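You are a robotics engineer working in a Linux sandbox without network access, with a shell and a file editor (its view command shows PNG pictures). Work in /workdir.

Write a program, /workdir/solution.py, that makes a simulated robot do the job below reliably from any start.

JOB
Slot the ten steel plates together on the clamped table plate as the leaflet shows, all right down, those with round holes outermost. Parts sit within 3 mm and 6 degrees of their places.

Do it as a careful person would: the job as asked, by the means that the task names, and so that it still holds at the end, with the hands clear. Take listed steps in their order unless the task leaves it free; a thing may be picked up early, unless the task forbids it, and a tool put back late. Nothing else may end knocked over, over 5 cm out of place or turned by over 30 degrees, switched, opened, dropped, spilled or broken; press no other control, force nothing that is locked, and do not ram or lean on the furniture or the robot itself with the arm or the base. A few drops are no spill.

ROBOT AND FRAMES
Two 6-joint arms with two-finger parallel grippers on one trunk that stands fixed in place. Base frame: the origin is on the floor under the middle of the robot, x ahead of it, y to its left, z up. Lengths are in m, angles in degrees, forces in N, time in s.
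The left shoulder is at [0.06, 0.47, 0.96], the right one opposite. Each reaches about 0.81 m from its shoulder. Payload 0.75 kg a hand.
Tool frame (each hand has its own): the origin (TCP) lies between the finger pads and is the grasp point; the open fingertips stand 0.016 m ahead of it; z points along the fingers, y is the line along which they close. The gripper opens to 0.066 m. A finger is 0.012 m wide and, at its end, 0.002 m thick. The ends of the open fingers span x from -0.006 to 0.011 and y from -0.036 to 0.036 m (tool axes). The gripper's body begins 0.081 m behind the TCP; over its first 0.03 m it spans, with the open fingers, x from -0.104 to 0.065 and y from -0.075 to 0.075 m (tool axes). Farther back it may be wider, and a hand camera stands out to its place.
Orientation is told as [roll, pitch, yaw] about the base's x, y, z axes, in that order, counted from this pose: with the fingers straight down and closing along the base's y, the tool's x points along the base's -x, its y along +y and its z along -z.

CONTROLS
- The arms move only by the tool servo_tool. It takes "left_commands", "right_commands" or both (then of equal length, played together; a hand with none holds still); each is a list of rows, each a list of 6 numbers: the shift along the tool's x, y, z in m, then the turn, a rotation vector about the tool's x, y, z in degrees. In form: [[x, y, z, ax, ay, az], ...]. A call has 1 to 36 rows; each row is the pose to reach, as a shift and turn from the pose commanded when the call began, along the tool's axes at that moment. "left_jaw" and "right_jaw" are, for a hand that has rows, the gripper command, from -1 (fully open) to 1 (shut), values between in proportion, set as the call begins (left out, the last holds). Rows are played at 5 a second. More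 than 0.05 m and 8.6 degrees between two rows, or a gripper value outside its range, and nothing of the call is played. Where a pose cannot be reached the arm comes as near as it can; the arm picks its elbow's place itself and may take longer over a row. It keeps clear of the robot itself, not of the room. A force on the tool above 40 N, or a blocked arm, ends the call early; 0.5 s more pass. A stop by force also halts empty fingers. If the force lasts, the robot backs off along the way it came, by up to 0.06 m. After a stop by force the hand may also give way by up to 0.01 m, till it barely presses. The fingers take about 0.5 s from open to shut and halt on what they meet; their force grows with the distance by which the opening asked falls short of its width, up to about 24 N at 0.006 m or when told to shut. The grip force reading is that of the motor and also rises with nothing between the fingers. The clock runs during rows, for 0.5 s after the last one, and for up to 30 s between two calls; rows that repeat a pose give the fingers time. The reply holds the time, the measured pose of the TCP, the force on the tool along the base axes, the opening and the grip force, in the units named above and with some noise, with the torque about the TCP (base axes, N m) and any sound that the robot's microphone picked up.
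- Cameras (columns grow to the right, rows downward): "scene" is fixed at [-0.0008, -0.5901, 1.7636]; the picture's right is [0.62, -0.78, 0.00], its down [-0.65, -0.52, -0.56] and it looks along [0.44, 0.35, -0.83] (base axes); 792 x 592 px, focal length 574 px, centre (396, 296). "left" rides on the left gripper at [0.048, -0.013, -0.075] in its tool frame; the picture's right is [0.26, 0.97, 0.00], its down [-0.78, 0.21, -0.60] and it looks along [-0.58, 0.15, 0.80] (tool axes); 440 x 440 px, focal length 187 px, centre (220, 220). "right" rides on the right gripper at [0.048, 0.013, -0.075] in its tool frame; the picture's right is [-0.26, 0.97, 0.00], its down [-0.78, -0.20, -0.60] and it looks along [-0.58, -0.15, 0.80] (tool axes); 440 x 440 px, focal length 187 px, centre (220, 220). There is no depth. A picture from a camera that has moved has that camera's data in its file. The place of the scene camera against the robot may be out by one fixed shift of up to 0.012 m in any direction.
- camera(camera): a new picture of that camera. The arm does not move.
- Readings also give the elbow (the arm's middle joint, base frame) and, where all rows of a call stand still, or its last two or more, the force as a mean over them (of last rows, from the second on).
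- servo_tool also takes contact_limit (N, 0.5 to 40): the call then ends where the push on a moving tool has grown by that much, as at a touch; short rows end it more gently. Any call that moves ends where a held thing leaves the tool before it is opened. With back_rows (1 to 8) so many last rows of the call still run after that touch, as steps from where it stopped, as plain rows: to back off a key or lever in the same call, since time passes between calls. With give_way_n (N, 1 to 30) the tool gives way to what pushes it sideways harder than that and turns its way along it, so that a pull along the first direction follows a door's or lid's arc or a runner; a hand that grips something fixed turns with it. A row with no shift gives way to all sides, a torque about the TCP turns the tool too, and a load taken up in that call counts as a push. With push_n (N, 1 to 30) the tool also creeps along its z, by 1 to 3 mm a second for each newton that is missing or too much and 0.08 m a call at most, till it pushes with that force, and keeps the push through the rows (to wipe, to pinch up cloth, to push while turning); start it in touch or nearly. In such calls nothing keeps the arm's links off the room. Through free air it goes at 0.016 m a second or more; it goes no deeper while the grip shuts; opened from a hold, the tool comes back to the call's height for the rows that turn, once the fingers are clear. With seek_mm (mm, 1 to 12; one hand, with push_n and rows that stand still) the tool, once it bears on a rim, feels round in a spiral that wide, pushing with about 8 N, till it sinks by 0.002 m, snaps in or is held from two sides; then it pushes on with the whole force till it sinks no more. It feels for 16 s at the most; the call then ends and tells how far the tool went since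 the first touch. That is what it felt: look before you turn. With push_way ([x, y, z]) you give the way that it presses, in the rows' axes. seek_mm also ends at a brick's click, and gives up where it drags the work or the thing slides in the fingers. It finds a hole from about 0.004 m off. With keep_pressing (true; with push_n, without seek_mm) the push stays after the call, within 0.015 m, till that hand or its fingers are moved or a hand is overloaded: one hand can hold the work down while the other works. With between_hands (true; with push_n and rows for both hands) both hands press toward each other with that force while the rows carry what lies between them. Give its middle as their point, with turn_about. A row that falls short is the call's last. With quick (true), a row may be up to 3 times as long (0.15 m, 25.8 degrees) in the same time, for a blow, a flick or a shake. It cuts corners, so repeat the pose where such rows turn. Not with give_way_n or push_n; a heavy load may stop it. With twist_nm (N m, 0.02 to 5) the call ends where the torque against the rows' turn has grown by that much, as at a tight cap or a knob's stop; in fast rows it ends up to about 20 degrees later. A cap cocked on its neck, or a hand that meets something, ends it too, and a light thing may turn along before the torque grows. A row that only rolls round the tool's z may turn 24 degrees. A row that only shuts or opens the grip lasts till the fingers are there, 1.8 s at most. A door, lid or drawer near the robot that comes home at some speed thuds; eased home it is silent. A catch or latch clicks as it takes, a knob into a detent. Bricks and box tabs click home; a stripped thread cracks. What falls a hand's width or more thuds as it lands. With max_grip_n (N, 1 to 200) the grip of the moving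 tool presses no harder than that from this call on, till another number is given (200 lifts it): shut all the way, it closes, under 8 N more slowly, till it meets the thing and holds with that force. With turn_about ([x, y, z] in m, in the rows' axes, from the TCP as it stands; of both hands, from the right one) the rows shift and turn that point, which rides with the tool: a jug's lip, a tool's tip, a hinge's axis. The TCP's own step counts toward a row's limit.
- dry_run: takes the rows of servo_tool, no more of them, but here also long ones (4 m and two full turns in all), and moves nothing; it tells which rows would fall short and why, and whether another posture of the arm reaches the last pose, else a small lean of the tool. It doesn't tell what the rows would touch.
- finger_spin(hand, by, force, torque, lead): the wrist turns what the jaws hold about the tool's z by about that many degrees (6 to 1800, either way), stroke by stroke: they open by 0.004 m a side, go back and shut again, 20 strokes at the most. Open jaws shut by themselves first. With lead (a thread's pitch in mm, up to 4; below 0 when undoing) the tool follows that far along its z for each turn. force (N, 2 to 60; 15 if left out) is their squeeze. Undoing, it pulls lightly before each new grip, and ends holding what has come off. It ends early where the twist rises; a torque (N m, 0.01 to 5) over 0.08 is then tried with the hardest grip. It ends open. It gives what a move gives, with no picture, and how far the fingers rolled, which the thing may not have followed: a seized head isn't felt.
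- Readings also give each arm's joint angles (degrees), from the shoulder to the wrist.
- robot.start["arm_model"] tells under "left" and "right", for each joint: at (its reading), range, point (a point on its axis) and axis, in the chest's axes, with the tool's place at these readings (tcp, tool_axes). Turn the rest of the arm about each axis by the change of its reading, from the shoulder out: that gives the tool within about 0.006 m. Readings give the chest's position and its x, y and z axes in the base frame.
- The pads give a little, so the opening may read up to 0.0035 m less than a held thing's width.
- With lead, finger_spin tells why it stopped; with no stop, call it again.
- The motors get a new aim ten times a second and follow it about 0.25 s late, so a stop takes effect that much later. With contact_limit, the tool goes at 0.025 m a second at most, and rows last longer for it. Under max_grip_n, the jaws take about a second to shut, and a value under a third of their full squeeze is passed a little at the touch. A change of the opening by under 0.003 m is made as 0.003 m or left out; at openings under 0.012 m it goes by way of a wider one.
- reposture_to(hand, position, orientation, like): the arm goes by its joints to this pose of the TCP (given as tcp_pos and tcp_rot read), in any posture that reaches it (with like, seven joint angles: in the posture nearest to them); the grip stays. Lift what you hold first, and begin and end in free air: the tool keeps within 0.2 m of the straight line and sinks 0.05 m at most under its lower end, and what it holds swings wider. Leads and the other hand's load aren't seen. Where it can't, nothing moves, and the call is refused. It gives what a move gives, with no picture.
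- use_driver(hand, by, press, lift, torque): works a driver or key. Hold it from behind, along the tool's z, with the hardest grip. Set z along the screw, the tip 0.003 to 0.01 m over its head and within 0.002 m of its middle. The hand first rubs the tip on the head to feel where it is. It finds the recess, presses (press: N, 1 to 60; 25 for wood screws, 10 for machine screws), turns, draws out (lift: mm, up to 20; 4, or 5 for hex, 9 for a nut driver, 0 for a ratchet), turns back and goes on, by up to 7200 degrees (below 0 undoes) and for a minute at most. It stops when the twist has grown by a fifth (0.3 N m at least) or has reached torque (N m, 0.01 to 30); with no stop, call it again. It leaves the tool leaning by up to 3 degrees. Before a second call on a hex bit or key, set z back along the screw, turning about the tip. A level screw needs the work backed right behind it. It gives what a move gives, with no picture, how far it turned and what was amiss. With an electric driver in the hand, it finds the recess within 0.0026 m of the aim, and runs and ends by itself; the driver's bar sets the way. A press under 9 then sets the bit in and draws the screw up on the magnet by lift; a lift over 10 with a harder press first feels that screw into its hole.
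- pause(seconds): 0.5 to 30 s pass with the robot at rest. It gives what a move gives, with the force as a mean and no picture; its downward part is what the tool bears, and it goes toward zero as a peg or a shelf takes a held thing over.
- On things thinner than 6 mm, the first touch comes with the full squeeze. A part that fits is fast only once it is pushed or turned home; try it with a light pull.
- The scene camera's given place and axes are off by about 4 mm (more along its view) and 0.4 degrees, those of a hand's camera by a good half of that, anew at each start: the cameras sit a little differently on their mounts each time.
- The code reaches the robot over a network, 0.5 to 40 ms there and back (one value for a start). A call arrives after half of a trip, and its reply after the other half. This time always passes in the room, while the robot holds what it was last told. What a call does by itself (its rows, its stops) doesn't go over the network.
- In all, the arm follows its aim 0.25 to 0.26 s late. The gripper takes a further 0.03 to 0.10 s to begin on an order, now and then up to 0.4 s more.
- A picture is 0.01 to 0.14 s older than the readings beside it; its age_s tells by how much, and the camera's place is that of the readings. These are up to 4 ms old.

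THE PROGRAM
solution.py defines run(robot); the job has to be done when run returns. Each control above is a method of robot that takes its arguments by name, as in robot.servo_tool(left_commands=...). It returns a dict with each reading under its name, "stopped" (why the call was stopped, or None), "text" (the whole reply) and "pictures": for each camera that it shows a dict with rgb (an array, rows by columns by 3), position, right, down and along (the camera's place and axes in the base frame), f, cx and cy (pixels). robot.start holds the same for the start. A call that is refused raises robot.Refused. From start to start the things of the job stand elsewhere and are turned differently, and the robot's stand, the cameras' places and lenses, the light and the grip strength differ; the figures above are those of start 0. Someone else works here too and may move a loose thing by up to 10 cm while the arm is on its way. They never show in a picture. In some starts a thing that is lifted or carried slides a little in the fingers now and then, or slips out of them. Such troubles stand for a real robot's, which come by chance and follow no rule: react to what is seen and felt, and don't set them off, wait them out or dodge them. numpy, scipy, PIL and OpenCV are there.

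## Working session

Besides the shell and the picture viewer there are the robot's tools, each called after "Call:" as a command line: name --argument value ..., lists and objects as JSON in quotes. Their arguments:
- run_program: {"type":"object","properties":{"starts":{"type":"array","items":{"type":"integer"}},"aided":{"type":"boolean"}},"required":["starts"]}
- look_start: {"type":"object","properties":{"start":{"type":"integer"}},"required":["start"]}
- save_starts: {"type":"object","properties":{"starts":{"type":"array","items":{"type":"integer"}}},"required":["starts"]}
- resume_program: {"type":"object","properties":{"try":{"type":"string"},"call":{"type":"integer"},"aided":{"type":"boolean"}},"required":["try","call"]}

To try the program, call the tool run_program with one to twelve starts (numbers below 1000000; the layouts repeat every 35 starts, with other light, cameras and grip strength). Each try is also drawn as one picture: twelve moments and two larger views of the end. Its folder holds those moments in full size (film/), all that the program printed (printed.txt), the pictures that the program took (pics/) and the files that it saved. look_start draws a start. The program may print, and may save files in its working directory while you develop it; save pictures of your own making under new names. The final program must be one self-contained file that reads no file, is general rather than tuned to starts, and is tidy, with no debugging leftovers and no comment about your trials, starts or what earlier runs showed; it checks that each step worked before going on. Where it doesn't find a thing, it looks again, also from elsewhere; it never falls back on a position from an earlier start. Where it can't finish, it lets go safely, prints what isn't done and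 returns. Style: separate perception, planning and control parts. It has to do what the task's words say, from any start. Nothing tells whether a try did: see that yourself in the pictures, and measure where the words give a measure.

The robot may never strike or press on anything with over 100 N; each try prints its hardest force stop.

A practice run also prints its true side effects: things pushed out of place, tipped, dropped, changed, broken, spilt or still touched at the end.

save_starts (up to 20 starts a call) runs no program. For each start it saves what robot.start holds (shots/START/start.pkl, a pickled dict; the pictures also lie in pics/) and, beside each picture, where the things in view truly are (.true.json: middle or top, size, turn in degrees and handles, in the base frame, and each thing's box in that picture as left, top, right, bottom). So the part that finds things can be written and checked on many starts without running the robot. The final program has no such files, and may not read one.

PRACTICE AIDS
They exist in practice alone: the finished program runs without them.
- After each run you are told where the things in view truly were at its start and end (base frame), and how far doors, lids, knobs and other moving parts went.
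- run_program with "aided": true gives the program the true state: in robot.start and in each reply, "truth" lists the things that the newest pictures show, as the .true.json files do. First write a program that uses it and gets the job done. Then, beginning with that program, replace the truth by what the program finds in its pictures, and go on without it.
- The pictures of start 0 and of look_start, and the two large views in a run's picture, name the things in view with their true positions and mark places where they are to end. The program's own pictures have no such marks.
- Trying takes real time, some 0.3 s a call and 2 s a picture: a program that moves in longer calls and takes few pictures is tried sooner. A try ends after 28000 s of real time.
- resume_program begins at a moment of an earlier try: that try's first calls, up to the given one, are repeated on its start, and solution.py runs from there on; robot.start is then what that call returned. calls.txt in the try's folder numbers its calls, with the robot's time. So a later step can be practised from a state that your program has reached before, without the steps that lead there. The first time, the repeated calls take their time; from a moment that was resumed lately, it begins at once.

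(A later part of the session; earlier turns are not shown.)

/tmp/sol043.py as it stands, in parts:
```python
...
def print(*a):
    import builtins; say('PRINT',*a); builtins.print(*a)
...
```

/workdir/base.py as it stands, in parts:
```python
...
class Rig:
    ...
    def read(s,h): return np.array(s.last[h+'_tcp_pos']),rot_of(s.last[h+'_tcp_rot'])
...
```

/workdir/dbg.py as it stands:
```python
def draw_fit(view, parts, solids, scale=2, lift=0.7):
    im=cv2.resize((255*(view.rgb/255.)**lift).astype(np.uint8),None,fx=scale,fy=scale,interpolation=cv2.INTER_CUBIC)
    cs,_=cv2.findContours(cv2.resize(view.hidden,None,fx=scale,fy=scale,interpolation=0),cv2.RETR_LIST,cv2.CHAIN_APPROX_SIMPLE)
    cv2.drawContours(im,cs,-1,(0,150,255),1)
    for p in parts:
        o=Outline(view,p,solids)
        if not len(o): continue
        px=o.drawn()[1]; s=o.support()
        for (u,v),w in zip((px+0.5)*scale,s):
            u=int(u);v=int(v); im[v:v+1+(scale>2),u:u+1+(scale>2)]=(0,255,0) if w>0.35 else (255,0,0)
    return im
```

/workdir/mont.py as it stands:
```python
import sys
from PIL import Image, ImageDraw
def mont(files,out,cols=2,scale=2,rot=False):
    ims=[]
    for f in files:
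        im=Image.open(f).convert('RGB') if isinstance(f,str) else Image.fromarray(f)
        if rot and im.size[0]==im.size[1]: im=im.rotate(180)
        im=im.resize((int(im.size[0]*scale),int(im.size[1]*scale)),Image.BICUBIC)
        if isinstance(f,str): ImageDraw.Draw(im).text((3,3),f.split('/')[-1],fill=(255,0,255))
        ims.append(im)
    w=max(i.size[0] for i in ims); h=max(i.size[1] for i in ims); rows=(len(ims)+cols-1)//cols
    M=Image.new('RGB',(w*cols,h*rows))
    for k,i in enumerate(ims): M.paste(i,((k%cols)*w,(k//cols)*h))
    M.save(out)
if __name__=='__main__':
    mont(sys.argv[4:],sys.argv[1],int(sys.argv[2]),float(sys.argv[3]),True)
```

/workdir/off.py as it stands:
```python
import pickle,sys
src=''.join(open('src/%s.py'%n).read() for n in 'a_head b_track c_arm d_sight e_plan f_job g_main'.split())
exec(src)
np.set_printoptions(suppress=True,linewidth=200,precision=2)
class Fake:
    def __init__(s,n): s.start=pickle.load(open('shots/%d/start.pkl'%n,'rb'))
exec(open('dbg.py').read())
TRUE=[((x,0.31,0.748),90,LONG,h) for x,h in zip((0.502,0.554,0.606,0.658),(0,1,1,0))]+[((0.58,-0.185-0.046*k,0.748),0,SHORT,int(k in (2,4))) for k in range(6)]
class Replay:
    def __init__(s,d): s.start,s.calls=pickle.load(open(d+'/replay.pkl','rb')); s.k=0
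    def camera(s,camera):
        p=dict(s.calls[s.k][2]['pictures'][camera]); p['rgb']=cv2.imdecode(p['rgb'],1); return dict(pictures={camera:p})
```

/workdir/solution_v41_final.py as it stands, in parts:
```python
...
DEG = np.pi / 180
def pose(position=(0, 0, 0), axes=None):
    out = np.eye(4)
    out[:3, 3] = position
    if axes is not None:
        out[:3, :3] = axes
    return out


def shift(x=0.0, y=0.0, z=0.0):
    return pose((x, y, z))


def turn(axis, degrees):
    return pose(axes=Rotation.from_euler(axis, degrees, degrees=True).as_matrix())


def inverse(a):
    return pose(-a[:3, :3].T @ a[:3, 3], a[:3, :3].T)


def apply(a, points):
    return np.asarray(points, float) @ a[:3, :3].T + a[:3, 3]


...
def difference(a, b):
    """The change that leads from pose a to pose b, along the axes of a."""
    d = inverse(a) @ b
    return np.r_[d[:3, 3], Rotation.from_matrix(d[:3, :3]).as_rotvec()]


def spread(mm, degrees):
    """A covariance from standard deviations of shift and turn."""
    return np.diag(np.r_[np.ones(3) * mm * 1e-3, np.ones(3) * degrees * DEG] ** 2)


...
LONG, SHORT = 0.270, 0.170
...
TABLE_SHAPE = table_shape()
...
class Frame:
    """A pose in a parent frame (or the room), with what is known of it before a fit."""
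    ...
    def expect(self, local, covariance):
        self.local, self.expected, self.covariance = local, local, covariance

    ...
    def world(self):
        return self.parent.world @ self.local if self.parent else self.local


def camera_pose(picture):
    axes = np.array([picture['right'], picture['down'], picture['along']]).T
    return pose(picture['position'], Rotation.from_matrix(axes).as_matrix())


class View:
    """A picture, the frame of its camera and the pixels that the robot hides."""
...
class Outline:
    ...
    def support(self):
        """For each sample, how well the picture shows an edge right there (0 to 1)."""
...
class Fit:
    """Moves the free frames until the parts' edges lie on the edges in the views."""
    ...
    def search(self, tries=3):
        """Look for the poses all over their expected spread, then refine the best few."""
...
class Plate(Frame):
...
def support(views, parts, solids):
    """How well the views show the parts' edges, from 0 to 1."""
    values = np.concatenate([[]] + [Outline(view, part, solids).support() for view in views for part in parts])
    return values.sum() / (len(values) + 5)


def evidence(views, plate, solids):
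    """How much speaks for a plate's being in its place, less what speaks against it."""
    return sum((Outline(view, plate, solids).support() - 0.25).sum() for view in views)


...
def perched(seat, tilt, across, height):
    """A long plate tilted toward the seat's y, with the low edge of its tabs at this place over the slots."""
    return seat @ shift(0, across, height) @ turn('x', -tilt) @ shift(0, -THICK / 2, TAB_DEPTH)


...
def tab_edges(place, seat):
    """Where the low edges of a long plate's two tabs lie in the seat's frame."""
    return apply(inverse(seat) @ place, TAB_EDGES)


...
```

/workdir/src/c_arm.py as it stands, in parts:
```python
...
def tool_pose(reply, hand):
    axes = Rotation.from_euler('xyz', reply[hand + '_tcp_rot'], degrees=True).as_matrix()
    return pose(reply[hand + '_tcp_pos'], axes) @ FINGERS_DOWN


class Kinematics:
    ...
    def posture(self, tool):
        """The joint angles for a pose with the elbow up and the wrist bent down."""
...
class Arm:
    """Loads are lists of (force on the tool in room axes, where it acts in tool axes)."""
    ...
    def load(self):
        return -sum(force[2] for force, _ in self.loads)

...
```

```bash
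cd /workdir; grep -B12 -A22 "STOPPED" runs/051_start215/log.txt | grep -v "surprise\|^left_\|^right_" | sed 's/plate moved \[[^]]*\] sup \[[^]]*\]//' | cut -c1-170; cat > t44.py <<'E'
# reconstruct from a final-build run's pictures: t44.py run seatx n1l n1r ...
exec(open('off.py').read())
import json
from PIL import Image
d='runs/%s/pics/'%sys.argv[1]; T=pose((0.58,0.005,0.754)); table=Frame(T,shape=TABLE_SHAPE)
rest=[Plate(pose((x,0.005,0.754))@turn('z',90),LONG) for x in (0.605,0.555)]+[Plate(pose((0.554,0.31,0.748))@turn('z',90),LONG,True)]
seat=pose((0.655,0.005,0.754))@turn('z',90); parts=[table]+rest
for names in sys.argv[2:]:
    views=[]
    for n in names.split(','):
        n=n.replace('l','_left') if n[-1]=='l' else n.replace('r','_right')
        p=json.load(open(d+n+'.json')); p['rgb']=np.array(Image.open(d+n+'.png').convert('RGB'))
        f=Frame(camera_pose(p)); f.expect(f.local,spread(12,3)); v=View(p,f); Fit([v],parts,[f],parts).search(6); views.append(v)
    best=[]
    for tilt,pitch in ((0,0),(14,0),(10,5),(10,10),(20,6)):
        pl=Plate(perched(seat@shift(70e-3),tilt,0.006,0)@turn('y',pitch),LONG,True); pl.expect(pl.local,spread(5,4)); Fit(views,[pl],[pl],parts+[pl]).search(); best.append((evidence(views,pl,parts+[pl]),pl))
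    pl=max(best,key=lambda e:e[0])[1]
    print(names,[round(support([v],parts,parts+[pl]),2) for v in views],[round(support([v],[pl],parts+[pl]),2) for v in views],difference(seat,pl.world)*np.r_[[1000]*3,[1/DEG]*3],(tab_edges(pl.world,seat)*1000).round(1).tolist())
E
python3 t44.py 048_start215 203l,204r 207l,208r 210l,211r 215l,216r 218l,219r 222l,223r
```

```text
   go l [ 1.1  1.7  1.   0.  -0.1 -0.1] q [ 4. 64. 35. 30. 77. 86.] F [3.4, 0.2, 2.3] w 0.0204
       off [305.3 -52.6  -5.6  -0.1   0.1   0.1] tabs [[-50.7, -11.6], [-50.6, -11.6]] ERR [-0.4  0.3  0.4] yaw 0.1 tilt 0.1/0
   go l [-0.5 -0.1  1.7  0.2 -0.2 -0. ] q [ 4. 65. 38. 30. 74. 85.] F [4.5, -0.1, 2.6] w 0.0204
> close_on c29
#10 c31 GLANCE [-0.  -1.2  0.   0.5  0.  -0.1] sup 0.76
> carry c31
   go l [ 2.1  0.5  7.6  0.3 -0.8  0.2] q [ 4. 64. 32. 30. 81. 89.] F [-10.2, 0.1, -6.7] w 0.0037
#11 c33 GLANCE [ 0.6 -0.   0.6 -0.1 -0.   0.1] sup 0.70
   go l [ 2.6  1.  10.2  0.1 -1.1  0.3] q [ 4. 63. 27. 30. 86. 92.] F [-10.3, 0.8, -6.9] w 0.0037
#12 c35 GLANCE [ 0.6 -0.   0.7 -0.2 -0.1  0.2] sup 0.71
   go l [ 1.1 -2.1  2.7  0.  -0.2 -0.1] q [ 19.  64.  26.  28.  78. 105.] F [-16.5, 5.6, -3.9] w 0.0037
   STOPPED call 37 time_s: 117.0
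PRINT Once more, since the left arm was stopped: stopped in row 9 (left hand): the force on the tool passed its limit at 40 N (the readings are from after the stop); the 
> carry c37
   go l [ 1.1  4.4  0.3 -0.1  0.2 -0. ] q [ 32.  66.  26.  20.  66. 113.] F [-6.5, 3.4, -4.9] w 0.0037
   go l [ 1.   5.7 -2.5  0.2  0.6  0.1] q [ 32.  65.  24.  19.  68. 115.] F [-7.2, 4.5, -4.4] w 0.0037
   go l [ -2.7   7.3 -21.1   1.3   2.2   0.1] q [ 34.  66.  26.  19.  65. 114.] F [-1.8, 2.0, -2.4] w 0.0037
   go l [ 4.7  3.4 10.8 -0.4 -0.6  0.3] q [ 35.  66.  22.  19.  63. 115.] F [5.6, -3.0, -1.4] w 0.0037
       off [  6.1  -5.   71.7 -13.7   0.1  -0.1] tabs [[-4.4, 65.4], [-4.6, 65.3]] ERR [-0.2  0.1  0. ] yaw -0.1 tilt 13.7/14
> set_down c44
   go l [ -0.8   5.3 -16.8   0.3   1.5   0.5] q [ 35.  67.  32.  21.  52. 112.] F [15.1, -7.8, 2.1] w 0.0037
203l,204r [np.float64(0.44), np.float64(0.72)] [np.float64(0.54), np.float64(0.54)] [ 72.05   7.8    6.01 -14.62  -0.25  -0.18] [[22.1, 8.4, -0.5], [122.1, 8.1, -0.1]]
207l,208r [np.float64(0.43), np.float64(0.72)] [np.float64(0.74), np.float64(0.54)] [ 72.1    0.48   5.41 -19.35   0.35  -2.49] [[22.2, 2.6, -1.0], [122.1, -1.8, -0.9]]
210l,211r [np.float64(0.45), np.float64(0.71)] [np.float64(0.75), np.float64(0.48)] [72.01 -0.62  5.61  0.92 -0.22 -1.82] [[22.1, 3.1, -0.5], [122.1, -0.1, -0.2]]
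215l,216r [np.float64(0.5), np.float64(0.72)] [np.float64(0.73), np.float64(0.63)] [ 80.93  -0.53   5.95 -21.85   0.27  -3.03] [[31.0, 1.7, -0.6], [130.9, -3.5, -0.1]]
218l,219r [np.float64(0.45), np.float64(0.51)] [np.float64(0.61), np.float64(0.22)] [ 80.33 -16.28  11.79 -24.5    7.95  -2.02] [[30.0, -13.8, 11.9], [129.0, -20.1, -0.8]]
222l,223r [np.float64(0.45), np.float64(0.49)] [np.float64(0.5), np.float64(0.35)] [ 79.85 -15.69  14.22 -24.05   6.55  -2.2 ] [[29.5, -13.3, 13.1], [128.8, -19.3, 2.8]]
```

```bash
cd /workdir; cat >> t44.py <<'E'
    st=pickle.load(open('runs/051_start215/replay0.pkl','rb'))[0]; C=inverse(tool_pose(st,'left'))@camera_pose(st['pictures']['left'])
    tool=views[0].frame.world@inverse(C); rd=views[0].frame.expected@inverse(C); a=Arm(Fake(5),'left')
    print('     tip mid in seat',apply(inverse(seat)@tool,(0,0,0.016))*1000,'tool tilt %.1f'%np.degrees(np.arcsin(tool[2,1])),'yaw %.1f'%np.degrees(np.arcsin(tool[1,1])),'read err',(tool[:3,3]-rd[:3,3])*1000,'q',np.degrees(a.kinematics.posture(rd)))
E
python3 t44.py 048_start215 190l,191r 203l,204r 207l,208r 210l,211r 215l,216r 218l,219r | sed 's/np.float64//g'; P=runs/048_start215/pics; python3 mont.py v/a.png 4 0.9 $P/203_left.png $P/207_left.png $P/210_left.png $P/218_left.png
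```

```text
190l,191r [(0.44), (0.72)] [(0.57), (0.58)] [ 69.64   2.29  19.41 -14.     0.33   0.15] [[19.6, 2.7, 13.4], [119.6, 2.9, 12.8]]
     tip mid in seat [87.92 11.02 49.6 ] tool tilt -14.2 yaw -0.1 read err [ 2.89  5.25 -1.13] q [ 26.84  66.16  32.62  26.13  55.52 101.26]
203l,204r [(0.44), (0.72)] [(0.54), (0.54)] [ 72.05   7.8    6.01 -14.62  -0.25  -0.18] [[22.1, 8.4, -0.5], [122.1, 8.1, -0.1]]
     tip mid in seat [90.03 16.69 35.79] tool tilt -14.7 yaw -0.2 read err [ 2.95  5.49 -0.88] q [26.96 64.24 39.33 27.73 50.81 98.38]
207l,208r [(0.43), (0.72)] [(0.74), (0.54)] [ 72.1    0.48   5.41 -19.35   0.35  -2.49] [[22.2, 2.6, -1.0], [122.1, -1.8, -0.9]]
     tip mid in seat [91.93  7.69 36.24] tool tilt -17.0 yaw 0.3 read err [ 4.04  5.42 -0.75] q [25.99 64.12 40.9  31.76 47.82 92.44]
210l,211r [(0.45), (0.71)] [(0.75), (0.48)] [72.01 -0.62  5.61  0.92 -0.22 -1.82] [[22.1, 3.1, -0.5], [122.1, -0.1, -0.2]]
     tip mid in seat [92.91 -4.73 37.99] tool tilt -23.5 yaw 2.4 read err [ 4.06  5.65 -1.16] q [25.67 64.13 41.75 33.44 43.65 85.41]
215l,216r [(0.5), (0.72)] [(0.73), (0.63)] [ 80.93  -0.53   5.95 -21.85   0.27  -3.03] [[31.0, 1.7, -0.6], [130.9, -3.5, -0.1]]
     tip mid in seat [168.99   0.66  32.09] tool tilt -12.1 yaw 2.6 read err [3.16 4.03 2.16] q [16.81 64.01 42.69 39.42 57.78 81.41]
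218l,219r [(0.45), (0.51)] [(0.61), (0.22)] [ 80.33 -16.28  11.79 -24.5    7.95  -2.02] [[30.0, -13.8, 11.9], [129.0, -20.1, -0.8]]
     tip mid in seat [172.02  -2.79  38.04] tool tilt -12.4 yaw 2.5 read err [3.33 4.2  2.26] q [16.4  63.92 41.86 39.41 58.47 81.44]
```

View /workdir/v/a.png

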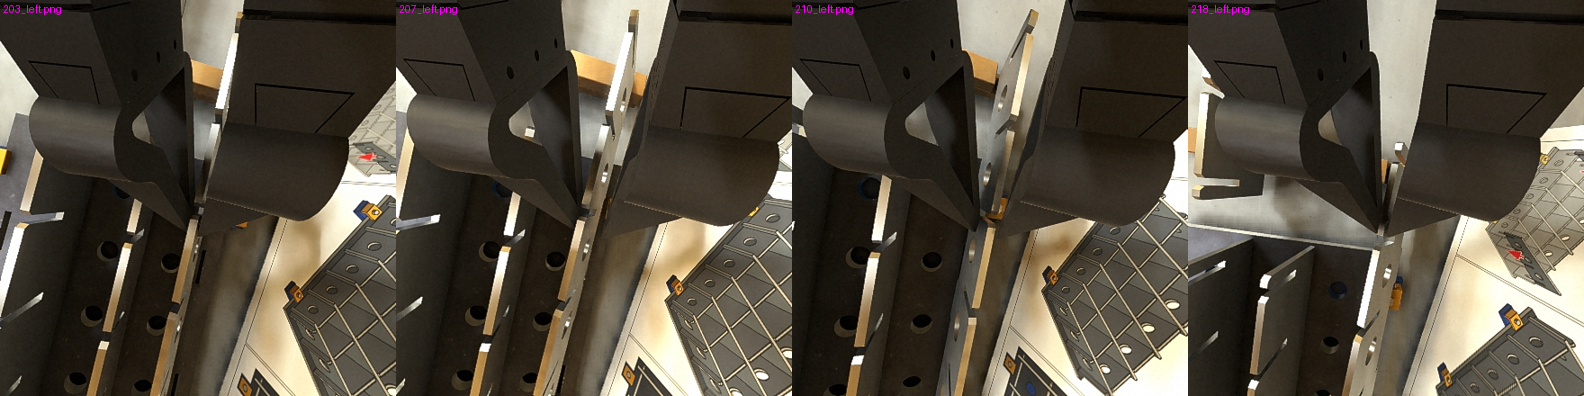

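```bash
cd /workdir && ls && wc -l src/*.py && cat mk.sh && cat src/f_job.py
```

```text
__pycache__
an10.py
an11.py
an12.py
an13.py
an14.sh
an15.py
an16.py
an17.py
an18.py
an19.py
an20.py
an21.py
an22.py
an23.py
an24.py
an25.py
an26.py
an3.py
an4.py
an5.py
an6.py
an7.py
an8.py
an9.py
armmodel.py
base.py
dbg.py
dbg_run.py
e.py
ed.py
ed1.py
exp1.py
exp10.py
exp11.py
exp2.py
exp3.py
exp4.py
exp5.py
exp6.py
exp7.py
exp8.py
exp9.py
exp_common.py
fit1.py
fit2.py
inj.py
inj3.py
inj4.py
inj5.py
inj6.py
inj7.py
inj_plan.py
inj_resume.py
lay.py
lg.sh
log.txt
m1.py
mk.sh
mont.py
o.py
o1.txt
o2.txt
off.py
p1.py
p2.py
p3.py
pics
plan.py
rows.pkl
runs
shots
solution.py
solution_v41_final.py
src
src_v13
src_v15
src_v22
src_v24
src_v25
src_v28
src_v31
src_v32
src_v33
src_v34
src_v35
src_v36
src_v37
src_v38
src_v39
src_v40
src_v41
start0
sv
t1.py
t10.py
t11.py
t12.py
t13.py
t14.py
t15.py
t16.py
t17.py
t18.py
t19.py
t2.py
t20.py
t21.py
t22.py
t23.py
t24.py
t25.py
t26.py
t27.py
t28.py
t29.py
t3.py
t30.py
t31.py
t32.py
t33.py
t34.py
t35.py
t36.py
t37.py
t38.py
t39.py
t4.py
t40.py
t41.py
t42.py
t43.py
t44.py
t5.py
t6.py
t7.py
t8.py
t9.py
util.py
v
   201 src/a_head.py
   283 src/b_track.py
   313 src/c_arm.py
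   414 src/d_sight.py
   270 src/e_plan.py
   488 src/f_job.py
   331 src/g_main.py
  2300 total
#!/bin/bash
if [ "$1" = final ]; then cat src/[a-g]_*.py > solution.py; else cat src/[a-g]_*.py dbg.py dbg_run.py "$@" > solution.py; fi
python3 -m pyflakes solution.py 2>/dev/null | head
python3 -c "import runpy; runpy.run_path('solution.py')['run']; print('imports')"


# ======================================================================================
# Control: a hand at work on a plate, with the other hand's camera looking on
# ======================================================================================
class Hand:
    CARRY, PLAY = 0.085, 0.016
    PERCH, MOST_SLIDE = 14, 0.009

    def __init__(self, arm, sight):
        self.arm, self.sight = arm, sight
        self.helper = None
        self.plate, self.origin, self.span = None, None, THICK
        self.pads = np.eye(4)
        self.watching = False

    # ---- seeing -----------------------------------------------------------------------
    @property
    def place(self):
        return self.arm.tool @ self.plate.local

    @property
    def grip(self):
        return inverse(self.plate.local)

    @property
    def holding(self):
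        return bool(self.plate) and self.filled

    @property
    def filled(self):
        """Whether the fingers stand as far apart as the plate's faces, or the edges of a fallen one."""
        return self.span / 2 < self.arm.width < self.span + 0.002

    def watch(self, seat):
        self.arm.swing(watch_pose(self.arm, seat, self.helper.arm.tool, self.helper.plate))
        self.watching = True

    def overlook(self):
        self.arm.swing(overlook_pose(self.arm, self.sight.table.world))
        self.watching = True

    def rest(self):
        if np.linalg.norm(difference(self.arm.tool, rest_pose(self.arm))[:3]) > 0.04:
            try:
                self.arm.swing(rest_pose(self.arm))
            except Trouble:
                self.arm.move(shift(y=0.03 * self.arm.side, z=0.04) @ self.arm.tool)
                self.arm.swing(rest_pose(self.arm))
        if self.arm.width < OPEN - 0.005:
            self.arm.set_jaw(OPEN)
        self.watching = False

    @property
    def eyes(self):
        return [self.arm] + [self.helper.arm] * self.helper.watching

    def pinched(self, local):
        """A plate's place in the hand, midway between the pads and flat against them."""
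        if self.span == HEIGHT:
            return self.pads @ shift(y=-apply(local, MIDDLE)[1]) @ local
        pad = apply(inverse(local), PAD) * (1, 0, 1)
        swing = Rotation.align_vectors([(0, np.sign(local[1, 1]), 0)], [local[:3, 1]])[0].as_matrix()
        return pose(apply(self.pads, PAD), swing @ local[:3, :3]) @ pose(-pad)

    def see_held(self):
        """Measure how the plate lies in the fingers; it may have slid."""
        plate, before = self.plate, self.pinched(self.plate.local)
        pad, results = apply(inverse(before), PAD), []
        for mm, degrees in (((2, 1.2, 2), (0.7, 1.5, 0.6)), ((8, 1.2, 6), (0.7, 10, 0.6)), ((5, 2, 5), (6, 5, 2))):
            plate.local = before
            seen = self.sight.look(self.eyes, plate, about(pad, spread(mm, degrees)))
            results.append((seen - 0.03 * len(results), plate.local))
            if seen > CLEARLY_SEEN:
                break
        seen, plate.local = max(results, key=lambda result: result[0])
        if seen < FAINTLY_SEEN:
            plate.local = before
            raise Trouble('the plate is not seen in the %s hand' % self.arm.hand)

    def slide_since(self, before):
        """How far the plate has slid down in the fingers from this place in them, as their own camera shows it."""
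        plate, pad = self.plate, apply(inverse(before), PAD)
        guesses = [before @ pose(pad) @ turn('y', -np.sign(pad[0]) * droop) @ pose(-pad) @ shift(z=-slide)
                   for slide, droop in ((0, 0), (0.012, 6), (0.012, 28))]
        self.sight.glance(self.arm, plate, about(pad, spread((2, 0.2, 3), (0.4, 3, 0.4))), guesses)
        slide, plate.local = apply(self.grip, PAD)[2] - pad[2], before
        return slide

    def see_standing(self, plate, mm, degrees, guesses=None):
        return self.sight.look(self.eyes, plate, spread(mm, degrees), guesses)

    def see_leaning(self, plate, upright):
        """Find a long plate that stands in this place or leans from it."""
        foot = shift(0, THICK / 2, -TAB_DEPTH)
        guesses = [upright @ foot @ turn('x', -tilt) @ inverse(foot) for tilt in (0, 7, 14, -8)]
        if self.see_standing(plate, (1.5, 1.5, 2.5), (2.5, 1.5, 1), guesses) < SEEN:
            raise Trouble('a long plate got away from the fingers')

    # ---- moving a held plate ----------------------------------------------------------
    def loads(self, support=0.0):
        """The plate's weight, less what it rests on bears."""
        return [((support - self.plate.shape.weight) * UP, apply(self.plate.local, MIDDLE))]

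    def bring(self, *places, support=0.0, touching=False, **options):
        self.arm.move(*[place @ self.grip for place in places], loads=self.loads(support),
                      free=not (support or touching), **options)

    def braced(self, place_at):
        """The place_at(tilt) that the arm reaches with its shoulder at rest."""
        return place_at(braced_tilt(self.arm, lambda tilt: place_at(tilt) @ self.grip))

    def steer(self, place_at, speed=0.02, **options):
        """Move a long plate with the shoulder at rest, since it cannot lift it this far out. The tilt gives way."""
        self.bring(self.braced(place_at), speed=speed, resting=[SHOULDER], **options)

    def descend(self, place_at, tilt, bend):
        """Bring a long plate down at this tilt, or at the one that the reach or the weak shoulder calls for."""
        tilt = least_tilt(self.arm, lambda tilt: place_at(tilt) @ self.grip, tilt, bend)
        if self.arm.bends(place_at(tilt) @ self.grip)[0] > self.arm.angles[SHOULDER]:
            self.bring(place_at(tilt), speed=0.04)
        else:
            self.steer(place_at, 0.04)

    def offsets(self, place):
        """How far the plate's lower corners are from where they would be in this place: along, across, up."""
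        corners = [(x, 0, 0) for x in (-0.075, 0.075)]
        return apply(inverse(place) @ self.place, corners) - corners

    def carry(self, place, tilt=0, bend=BENT):
        """Lift the plate out and carry it over the others to above this place."""
        arm, start, table = self.arm, self.place, self.sight.table.world
        if self.plate.length == LONG and start[2, 3] > table[2, 3] + 0.11:
            return self.descend(tilting(arm, shift(z=self.CARRY) @ place), tilt, bend)
        rubbing = self.plate.length == SHORT and self.sight.over_table(start) and not arm.can_raise(self.loads(-3))
        strong = self.plate.length == SHORT or arm.can_raise(self.loads())
        top = table[2, 3] + self.CARRY if strong else self.origin[2, 3] + HEIGHT + TAB_DEPTH + 0.014

        def raised(spot, height):
            return shift(z=height - spot[2, 3]) @ spot

        for height, speed in ((min(start[2, 3] + 0.032, top), 0.04), (top, 0.1)):
            if strong and not rubbing:
                self.bring(in_reach(arm, raised(start, height), self.grip), speed=speed, touching=height < top)
            else:
                self.steer(tilting(arm, raised(start, height), rubbing * HEIGHT / 2), 0.04, touching=True)
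            if self.span == THICK and np.linalg.norm(difference(self.origin, start)[:3]) < 0.012:
                self.check_lift(start)
        if strong:
            self.bring(in_reach(arm, raised(place, top), self.grip, tilt, bend), speed=0.12)
        else:
            for spot in (between(start, place, 0.5), place):
                self.steer(tilting(arm, raised(spot, top)), 0.12, touching=True)

    def check_lift(self, start):
        """A plate that sticks, or has slid to the fingertips, is not carried off but let go where it stood."""
        plate, slide = self.plate, self.slide_since(self.plate.local)
        stuck = plate.length == LONG and self.place[2, 3] < start[2, 3] + 0.015
        if stuck or slide > self.MOST_SLIDE:
            self.bring(shift(z=0.6 * slide) @ start, speed=0.03, support=plate.shape.weight)
            self.let_go()
            plate.local = self.origin
            self.withdraw(plate)
            raise Trouble('a plate sticks in its slots' if stuck else 'a plate slid in the %s hand' % self.arm.hand)

    def show(self, seat):
        if not self.helper.watching:
            self.helper.watch(seat)
        self.see_held()
        self.pads = shift(0, apply(self.plate.local, apply(self.grip, PAD) * (1, 0, 1))[1], 0)

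    # ---- taking and letting go --------------------------------------------------------
    def reach_for(self, plate, grip, pivot):
        """Bring the open fingers down astride a plate, so that they can tilt it about the pivot's height."""
        arm, grip = self.arm, grip @ inverse(self.pads)
        bend = WELL_BENT if plate.parked else STRETCHED if plate.fallen else BENT
        self.span = HEIGHT if plate.fallen else THICK

        def above(height):
            level = HEIGHT if height and not plate.fallen else pivot
            return in_reach(arm, shift(z=height) @ righted(plate.world, level), grip, 0, bend, level) @ grip

        if np.linalg.norm(difference(arm.tool, above(0.09))[3:]) > 45 * DEG:
            arm.swing(above(0.11))
        arm.move(above(0.09), above(0.04), speed=0.15, jaw=self.span + self.PLAY)
        for height in (0.02, 0.0):
            if self.sight.look([arm], plate, spread(1.0, 0.5), steady=True) < SEEN:
                raise Trouble('the plate is not where it was')
            arm.move(above(height), speed=0.04, free=not plate.fallen)
            if plate.fallen and arm.tool[2, 3] > above(height)[2, 3] + 0.016:
                raise DeadEnd('something bars the way to a fallen plate')
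        for _ in range(5):
            if abs(arm.tool[2, 3] - above(0)[2, 3]) > 0.003 and not plate.fallen:
                arm.nudge(above(0))

    def close_on(self, plate):
        self.arm.set_jaw(0)
        if not self.filled:
            self.arm.set_jaw(self.span + self.PLAY)
            raise Trouble('the %s hand did not get hold of the plate' % self.arm.hand)
        self.sight.update_hands()
        plate.attach(self.sight.hands[self.arm])
        plate.local = self.pinched(plate.local)
        self.plate = plate

    def take(self, plate, grip):
        self.reach_for(plate, grip, (plate.parked or plate.fallen) * HEIGHT / 2)
        self.origin = plate.world
        self.close_on(plate)
        if self.helper.plate is plate:
            self.take_over()
        self.sight.glance(self.arm, plate, about(apply(self.grip, PAD), spread((0.3, 1.5, 0.3), (0.5, 0.2, 0.5))))

    def let_go(self):
        self.sight.update_hands()
        self.plate.attach(None)
        self.plate = None
        self.arm.set_jaw(FORK - THICK + self.span)
        self.arm.loads = []

    def rise(self, place, height, **options):
        """Raise the empty hand, tilting it about a plate's place if the reach calls for it."""
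        grip = inverse(place) @ self.arm.tool
        self.arm.move(in_reach(self.arm, shift(z=height) @ place, grip, 0, STRETCHED) @ grip, **options)

    def withdraw(self, plate):
        self.rise(plate.world, 0.04, speed=0.04, jaw=self.span + self.PLAY - 0.003)

    def leave(self, place):
        self.helper.rest()
        self.rise(place, 0.05)

    def retreat(self):
        """Draw the empty hand up out of whatever it is in, and back."""
        tool = self.arm.tool
        height = self.sight.table.world[2, 3] + 0.14 - tool[2, 3] if self.sight.table else 0
        if height > 0:
            heading = np.arctan2(tool[1, 1], tool[0, 1]) / DEG + 90
            self.rise(pose(tool[:3, 3]) @ turn('z', heading), height, speed=0.04)
        self.rest()

    def put_back(self):
        """Put the plate where it was taken from, or, failing that, on whatever is under it."""
        plate = self.plate
        try:
            self.helper.rest()
            if self.span == HEIGHT:
                return self.lay_back()
            self.carry(self.origin)
            if plate.parked:
                self.show(self.origin)
                return self.park(self.origin)
            self.lower_into_rack()
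        except Trouble:
            if self.plate:
                down = shift(z=min(self.sight.table.world[2, 3] - self.place[2, 3], 0))
                with suppress(Trouble):
                    self.arm.send([down @ self.arm.command], contact_limit=18)
        if self.plate:
            self.let_go()
            self.withdraw(plate)

    def lower_into_rack(self):
        for _ in range(3):
            hover = in_reach(self.arm, shift(z=0.018) @ self.origin, self.grip)
            self.bring(hover, speed=0.04)
            self.see_held()
            self.align(hover, (0.003, 0.0008, 0.003))
            self.bring(in_reach(self.arm, self.origin, self.grip), speed=0.02, support=self.plate.shape.weight)
            if self.offsets(self.origin)[:, 2].max() < 0.005:
                return

    # ---- fallen plates ----------------------------------------------------------------
    def grip_on_edges(self, plate, offset, leans):
        sight, spot = self.sight, plate.world @ shift(offset, 0, HEIGHT / 2)
        gap = difference(sight.table.world, spot)[2] - THICK / 2 if sight.over_table(spot, HEIGHT / 2) else 1
        return edge_grip(self.arm, plate.upright, offset, leans, gap, sight.besides(plate))

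    def lifting_grip(self, plate, offset):
        return self.grip_on_edges(plate, offset, (-1, 12))

    def offering_grip(self, plate, place):
        """The grip, if any, at a fallen plate's middle for holding it up in this place."""
        if plate.world[2, 1] * side_to(self.arm, place) < 0:
            plate.local = plate.local @ turn('z', 180)
        return self.lifting_grip(plate, -0.009 * way_to(self.helper.arm, place) * (plate.length == LONG))

    def haul_plan(self, plate):
        """The grip and the route for dragging a plate that lies on the table plate, if there are both."""
        arm, sight, table = self.arm, self.sight, self.sight.table.world
        grip = self.grip_on_edges(plate, near_end(arm, table, plate), (12, 19, 26))
        places = sight.in_the_way(plate) and haul_route(arm, table, plate, sight.besides(plate))
        return (grip, places) if places and grip is not None else None

    def haul(self, plate, grip, places):
        """Take a fallen plate by its near end, raise that end and drag the plate through these places."""
        end = np.sign(grip[0, 3]) * plate.length / 2
        self.take(plate, grip)
        starts = [heeled(between(self.origin, places[0], share), end, 8) for share in (0, 0.2, 0.4, 0.6)]
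        start = [place for place in starts if self.arm.reaches(place @ self.grip, STRETCHED)][:1]
        try:
            raised = [heeled(place, end, 8) for place in places]
            self.bring(*start, *raised, speed=0.04, support=plate.shape.weight / 2)
            self.bring(heeled(places[-1], end, 3 * (plate.length == LONG)), speed=0.03, support=plate.shape.weight)
        finally:
            self.let_go()
            self.withdraw(plate)

    def pick_up(self, plate, grip):
        """Take a fallen plate by its edges, draw it in until the shoulder can lift it, and raise it."""
        self.take(plate, grip)
        self.carry(self.origin)
        for place in [drawn_in(self.arm, self.place, degrees) for degrees in range(0, 41, 10)]:
            if not self.arm.can_raise(self.loads(-0.5)):
                self.bring(place, resting=[SHOULDER], touching=True)
        self.bring(aloft(self.arm, self.origin), speed=0.12)

    def turn_over(self, place):
        """Raise a plate that is held by its edges, wheel it round to lie as in this place, and bring it over that."""
        self.bring(aloft(self.arm, self.place), speed=0.12)
        self.arm.wheel(aloft(self.arm, place) @ self.grip)
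        self.bring(in_reach(self.arm, shift(z=0.07) @ place, self.grip), speed=0.12)

    def offer(self, place):
        """Hold the plate up near this place, and upright as the other hand's camera shows it."""
        self.helper.rest()
        self.sight.glance(self.arm, self.plate, about(MIDDLE, spread((2, 3, 1), (4, 2, 6))))
        self.turn_over(place)
        self.bring(place)
        self.helper.watch(place)
        for mm, degrees in ((8, 4), (3, 1.5)):
            if self.sight.look([self.helper.arm], self.plate, about(MIDDLE, spread(mm, degrees))) < SEEN:
                raise Trouble('the plate is not seen in the %s hand' % self.arm.hand)
            self.bring(turned_like(self.arm, self.place, place), speed=0.04, resting=[SHOULDER])
        self.sight.look([self.helper.arm], self.plate, about(MIDDLE, spread(1.5, 0.7)))
        self.helper.rest()

    def take_over(self):
        """Take up the weight of the plate that both hands hold, and draw the other hand away."""
        giver = self.helper.arm
        self.origin, self.helper.plate = self.plate.seat, None
        try:
            self.bring(self.place, touching=True)
        finally:
            giver.move(giver.tool, loads=[], free=False, jaw=OPEN)
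            giver.move(giver.tool @ shift(z=-0.07))
            self.helper.rest()

    def lay_back(self):
        plate = self.plate
        if not plate.fallen:
            self.turn_over(self.origin)
        self.bring(*[in_reach(self.arm, shift(z=height) @ self.origin, self.grip) for height in (0.07, 0.02)])
        self.bring(in_reach(self.arm, self.origin, self.grip), speed=0.03, support=plate.shape.weight)
        self.let_go()
        self.withdraw(plate)

    # ---- long plates ------------------------------------------------------------------
    def set_down(self, spot, across, bend):
        """Stand a long plate on the low edges of its tabs, tilted toward the robot."""
        self.descend(lambda tilt: perched(spot, tilt, 0, 0.016), self.PERCH, bend)
        self.see_held()
        self.steer(lambda tilt: perched(spot, tilt, across, 0.006))
        self.creep(spot, across, 0.006)
        self.steer(lambda tilt: perched(spot, tilt, across, 0), support=self.plate.shape.weight)

    def tabs_in(self, seat):
        edges = tab_edges(self.place, seat)
        return edges[:, 2].max() < -0.0018 and np.abs(edges[:, 1]).max() < 0.004

    def creep(self, seat, across, height=None):
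        """Edge the tabs' low edges to this far across their slots: at a height, or sliding on what bears them."""
        for _ in range(8):
            edges = tab_edges(self.place, seat)
            level = height or edges[:, 2].mean() - 0.0001
            miss = edges - TAB_EDGES * (1, 0, 0) - (0, across, level)
            if (np.abs(miss) < (0.0006, 0.0006, 0.003)).all() or edges[:, 2].max() < -0.003:
                return
            self.arm.nudge(self.braced(lambda tilt: perched(seat, tilt, across, level)) @ self.grip)

    def drag_in(self, seat):
        """Draw the tabs across their slots until both have dropped in."""
        for attempt in range(8):
            edges = tab_edges(self.place, seat)
            if edges[:, 1].max() > 0.0027 or abs(edges[:, 0].mean()) > 0.0013 or attempt % 3 == 2:
                self.creep(seat, 0.0)
            self.creep(seat, 0.0026)
            across = np.clip(tab_edges(self.place, seat)[:, 1].mean(), 0.001, 0.003)
            self.steer(lambda tilt: perched(seat, tilt, across, -0.0035), support=self.plate.shape.weight + 1)
            self.see_held()
            if self.tabs_in(seat):
                return
        raise Trouble('the tabs of a long plate did not go into their slots')

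    def fork(self, tips, lean, speed=0.015):
        """Move the open fingers astride a long plate. Shoulder and elbow rest, as they are too coarse for this."""
        tools = [fork_pose(self.arm, tip, lean, self.pads) for tip in tips]
        self.arm.move(*tools, speed=speed, free=False, resting=[SHOULDER, ELBOW])

    def stand_up(self, plate, offset, lean, loose=False):
        """Push a leaning plate upright with the open fingers: it sinks into its slots or, if loose, stands free."""
        across = 0.002 + 0.001 * loose if tilt_of(plate.world) > 0 else 0.006
        for _ in range(5):
            upright = standing(plate.world, plate.seat) if loose else plate.seat
            self.fork([fork_tip(upright, offset, lean, across, 0.015)], lean)
            self.see_leaning(plate, upright)
            if abs(tilt_of(plate.world)) < 2.7:
                break
            across -= 0.0005 * tilt_of(plate.world)

    def shift_grip(self, old, new, lean):
        """Stand a long plate free on its tabs, pass the open fingers along it and take it again near its end."""
        plate = self.plate
        self.let_go()
        self.stand_up(plate, old, lean, loose=True)
        self.arm.set_jaw(THICK + self.PLAY)
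        upright = standing(plate.world, plate.seat)
        way = np.linspace((old, 0.005, 0.015), (new, 0.008, 0.021), 5)
        self.fork([fork_tip(upright, offset, lean, across, depth) for offset, across, depth in way], lean, 0.03)
        self.see_leaning(plate, upright)
        self.close_on(plate)

    def slide_home(self, seat):
        """Line a long plate up with its seat, clear of the clamps, and slide it along on its tabs."""
        self.see_held()
        for along in tab_edges(self.place, seat)[:, 0].mean() * np.array([1, 0.7, 0.4, 0.07]):
            spot = seat @ shift(along)
            self.steer(lambda tilt: perched(spot, tilt, 0.001, 0), support=self.plate.shape.weight)
            edges = tab_edges(self.place, spot)
            if abs(edges[:, 0].mean()) > 0.012:
                raise Trouble('a long plate does not slide')
            if edges[:, 1].min() < -0.002:
                self.creep(spot, 0.001)
        self.see_held()

    # ---- short plates -----------------------------------------------------------------
    def align(self, place, tolerance):
        for _ in range(5):
            self.bring(place, speed=0.025)
            if (np.abs(self.offsets(place)) < tolerance).all():
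                break

    def pass_level(self, place, level, tolerance):
        """Lower the plate past a level at which edges meet, gently enough to leave the grip as it is."""
        for _ in range(5):
            above = shift(z=level + 0.013) @ place
            if self.place[2, 3] < above[2, 3] and not self.arm.can_raise(self.loads(-3)):
                self.steer(tilting(self.arm, above, HEIGHT / 2), 0.04, touching=True)
            else:
                self.bring(above, speed=0.04, touching=True)
            self.see_held()
            self.align(shift(z=level + 0.005) @ place, tolerance)
            self.bring(shift(z=level - 0.005) @ place, speed=0.015, support=0.5)
            self.see_held()
            if self.offsets(place)[:, 2].max() > level - 0.002:
                self.bring(shift(z=level - 0.007) @ place, speed=0.015, support=self.plate.shape.weight)
                self.see_held()
            if self.offsets(place)[:, 2].max() < level - 0.002:
                return
        raise Trouble('a short plate did not go down')

    def release_height(self, place):
        others = self.sight.besides(self.plate)
        return next(height for height in np.arange(0, 0.05, 0.002)
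                    if clearance(gripper_skin(shift(z=height) @ place @ self.grip, FORK), others) > 0.003)

    def park(self, station):
        """Hang a short plate across the long ones, between their slots."""
        place = in_reach(self.arm, station, self.grip, 0, WELL_BENT, HEIGHT / 2)
        self.pass_level(place, HEIGHT / 2, (0.0008, 0.003, 0.003))
        self.bring(shift(z=self.release_height(place)) @ place, speed=0.02, support=self.plate.shape.weight / 2)
        plate, aside = self.plate, apply(inverse(station) @ self.place, MIDDLE)[1]
        self.let_go()
        plate.local, plate.parked = station @ shift(0, aside, 0), True
        self.withdraw(plate)
        self.see_standing(plate, (1, 3, 2), (0.5, 1, 1.5))

    def slot_in(self, seat):
        """Lower a short plate into the long ones' slots, as far as the fingers have room."""
        for level in (HEIGHT, HEIGHT / 2):
            self.pass_level(seat, level, (0.0008, 0.0008, 0.003))
        self.bring(shift(z=self.release_height(seat)) @ seat, speed=0.02, support=self.plate.shape.weight / 2)

    def push_down(self, plate, grip):
        """Take a short plate that sticks in its slots by the very edge and push it home."""
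        self.take(plate, shift(z=2 * GRIP_DEPTH) @ grip)
        self.bring(plate.seat, speed=0.02, support=plate.shape.weight + 8)
        self.let_go()
```

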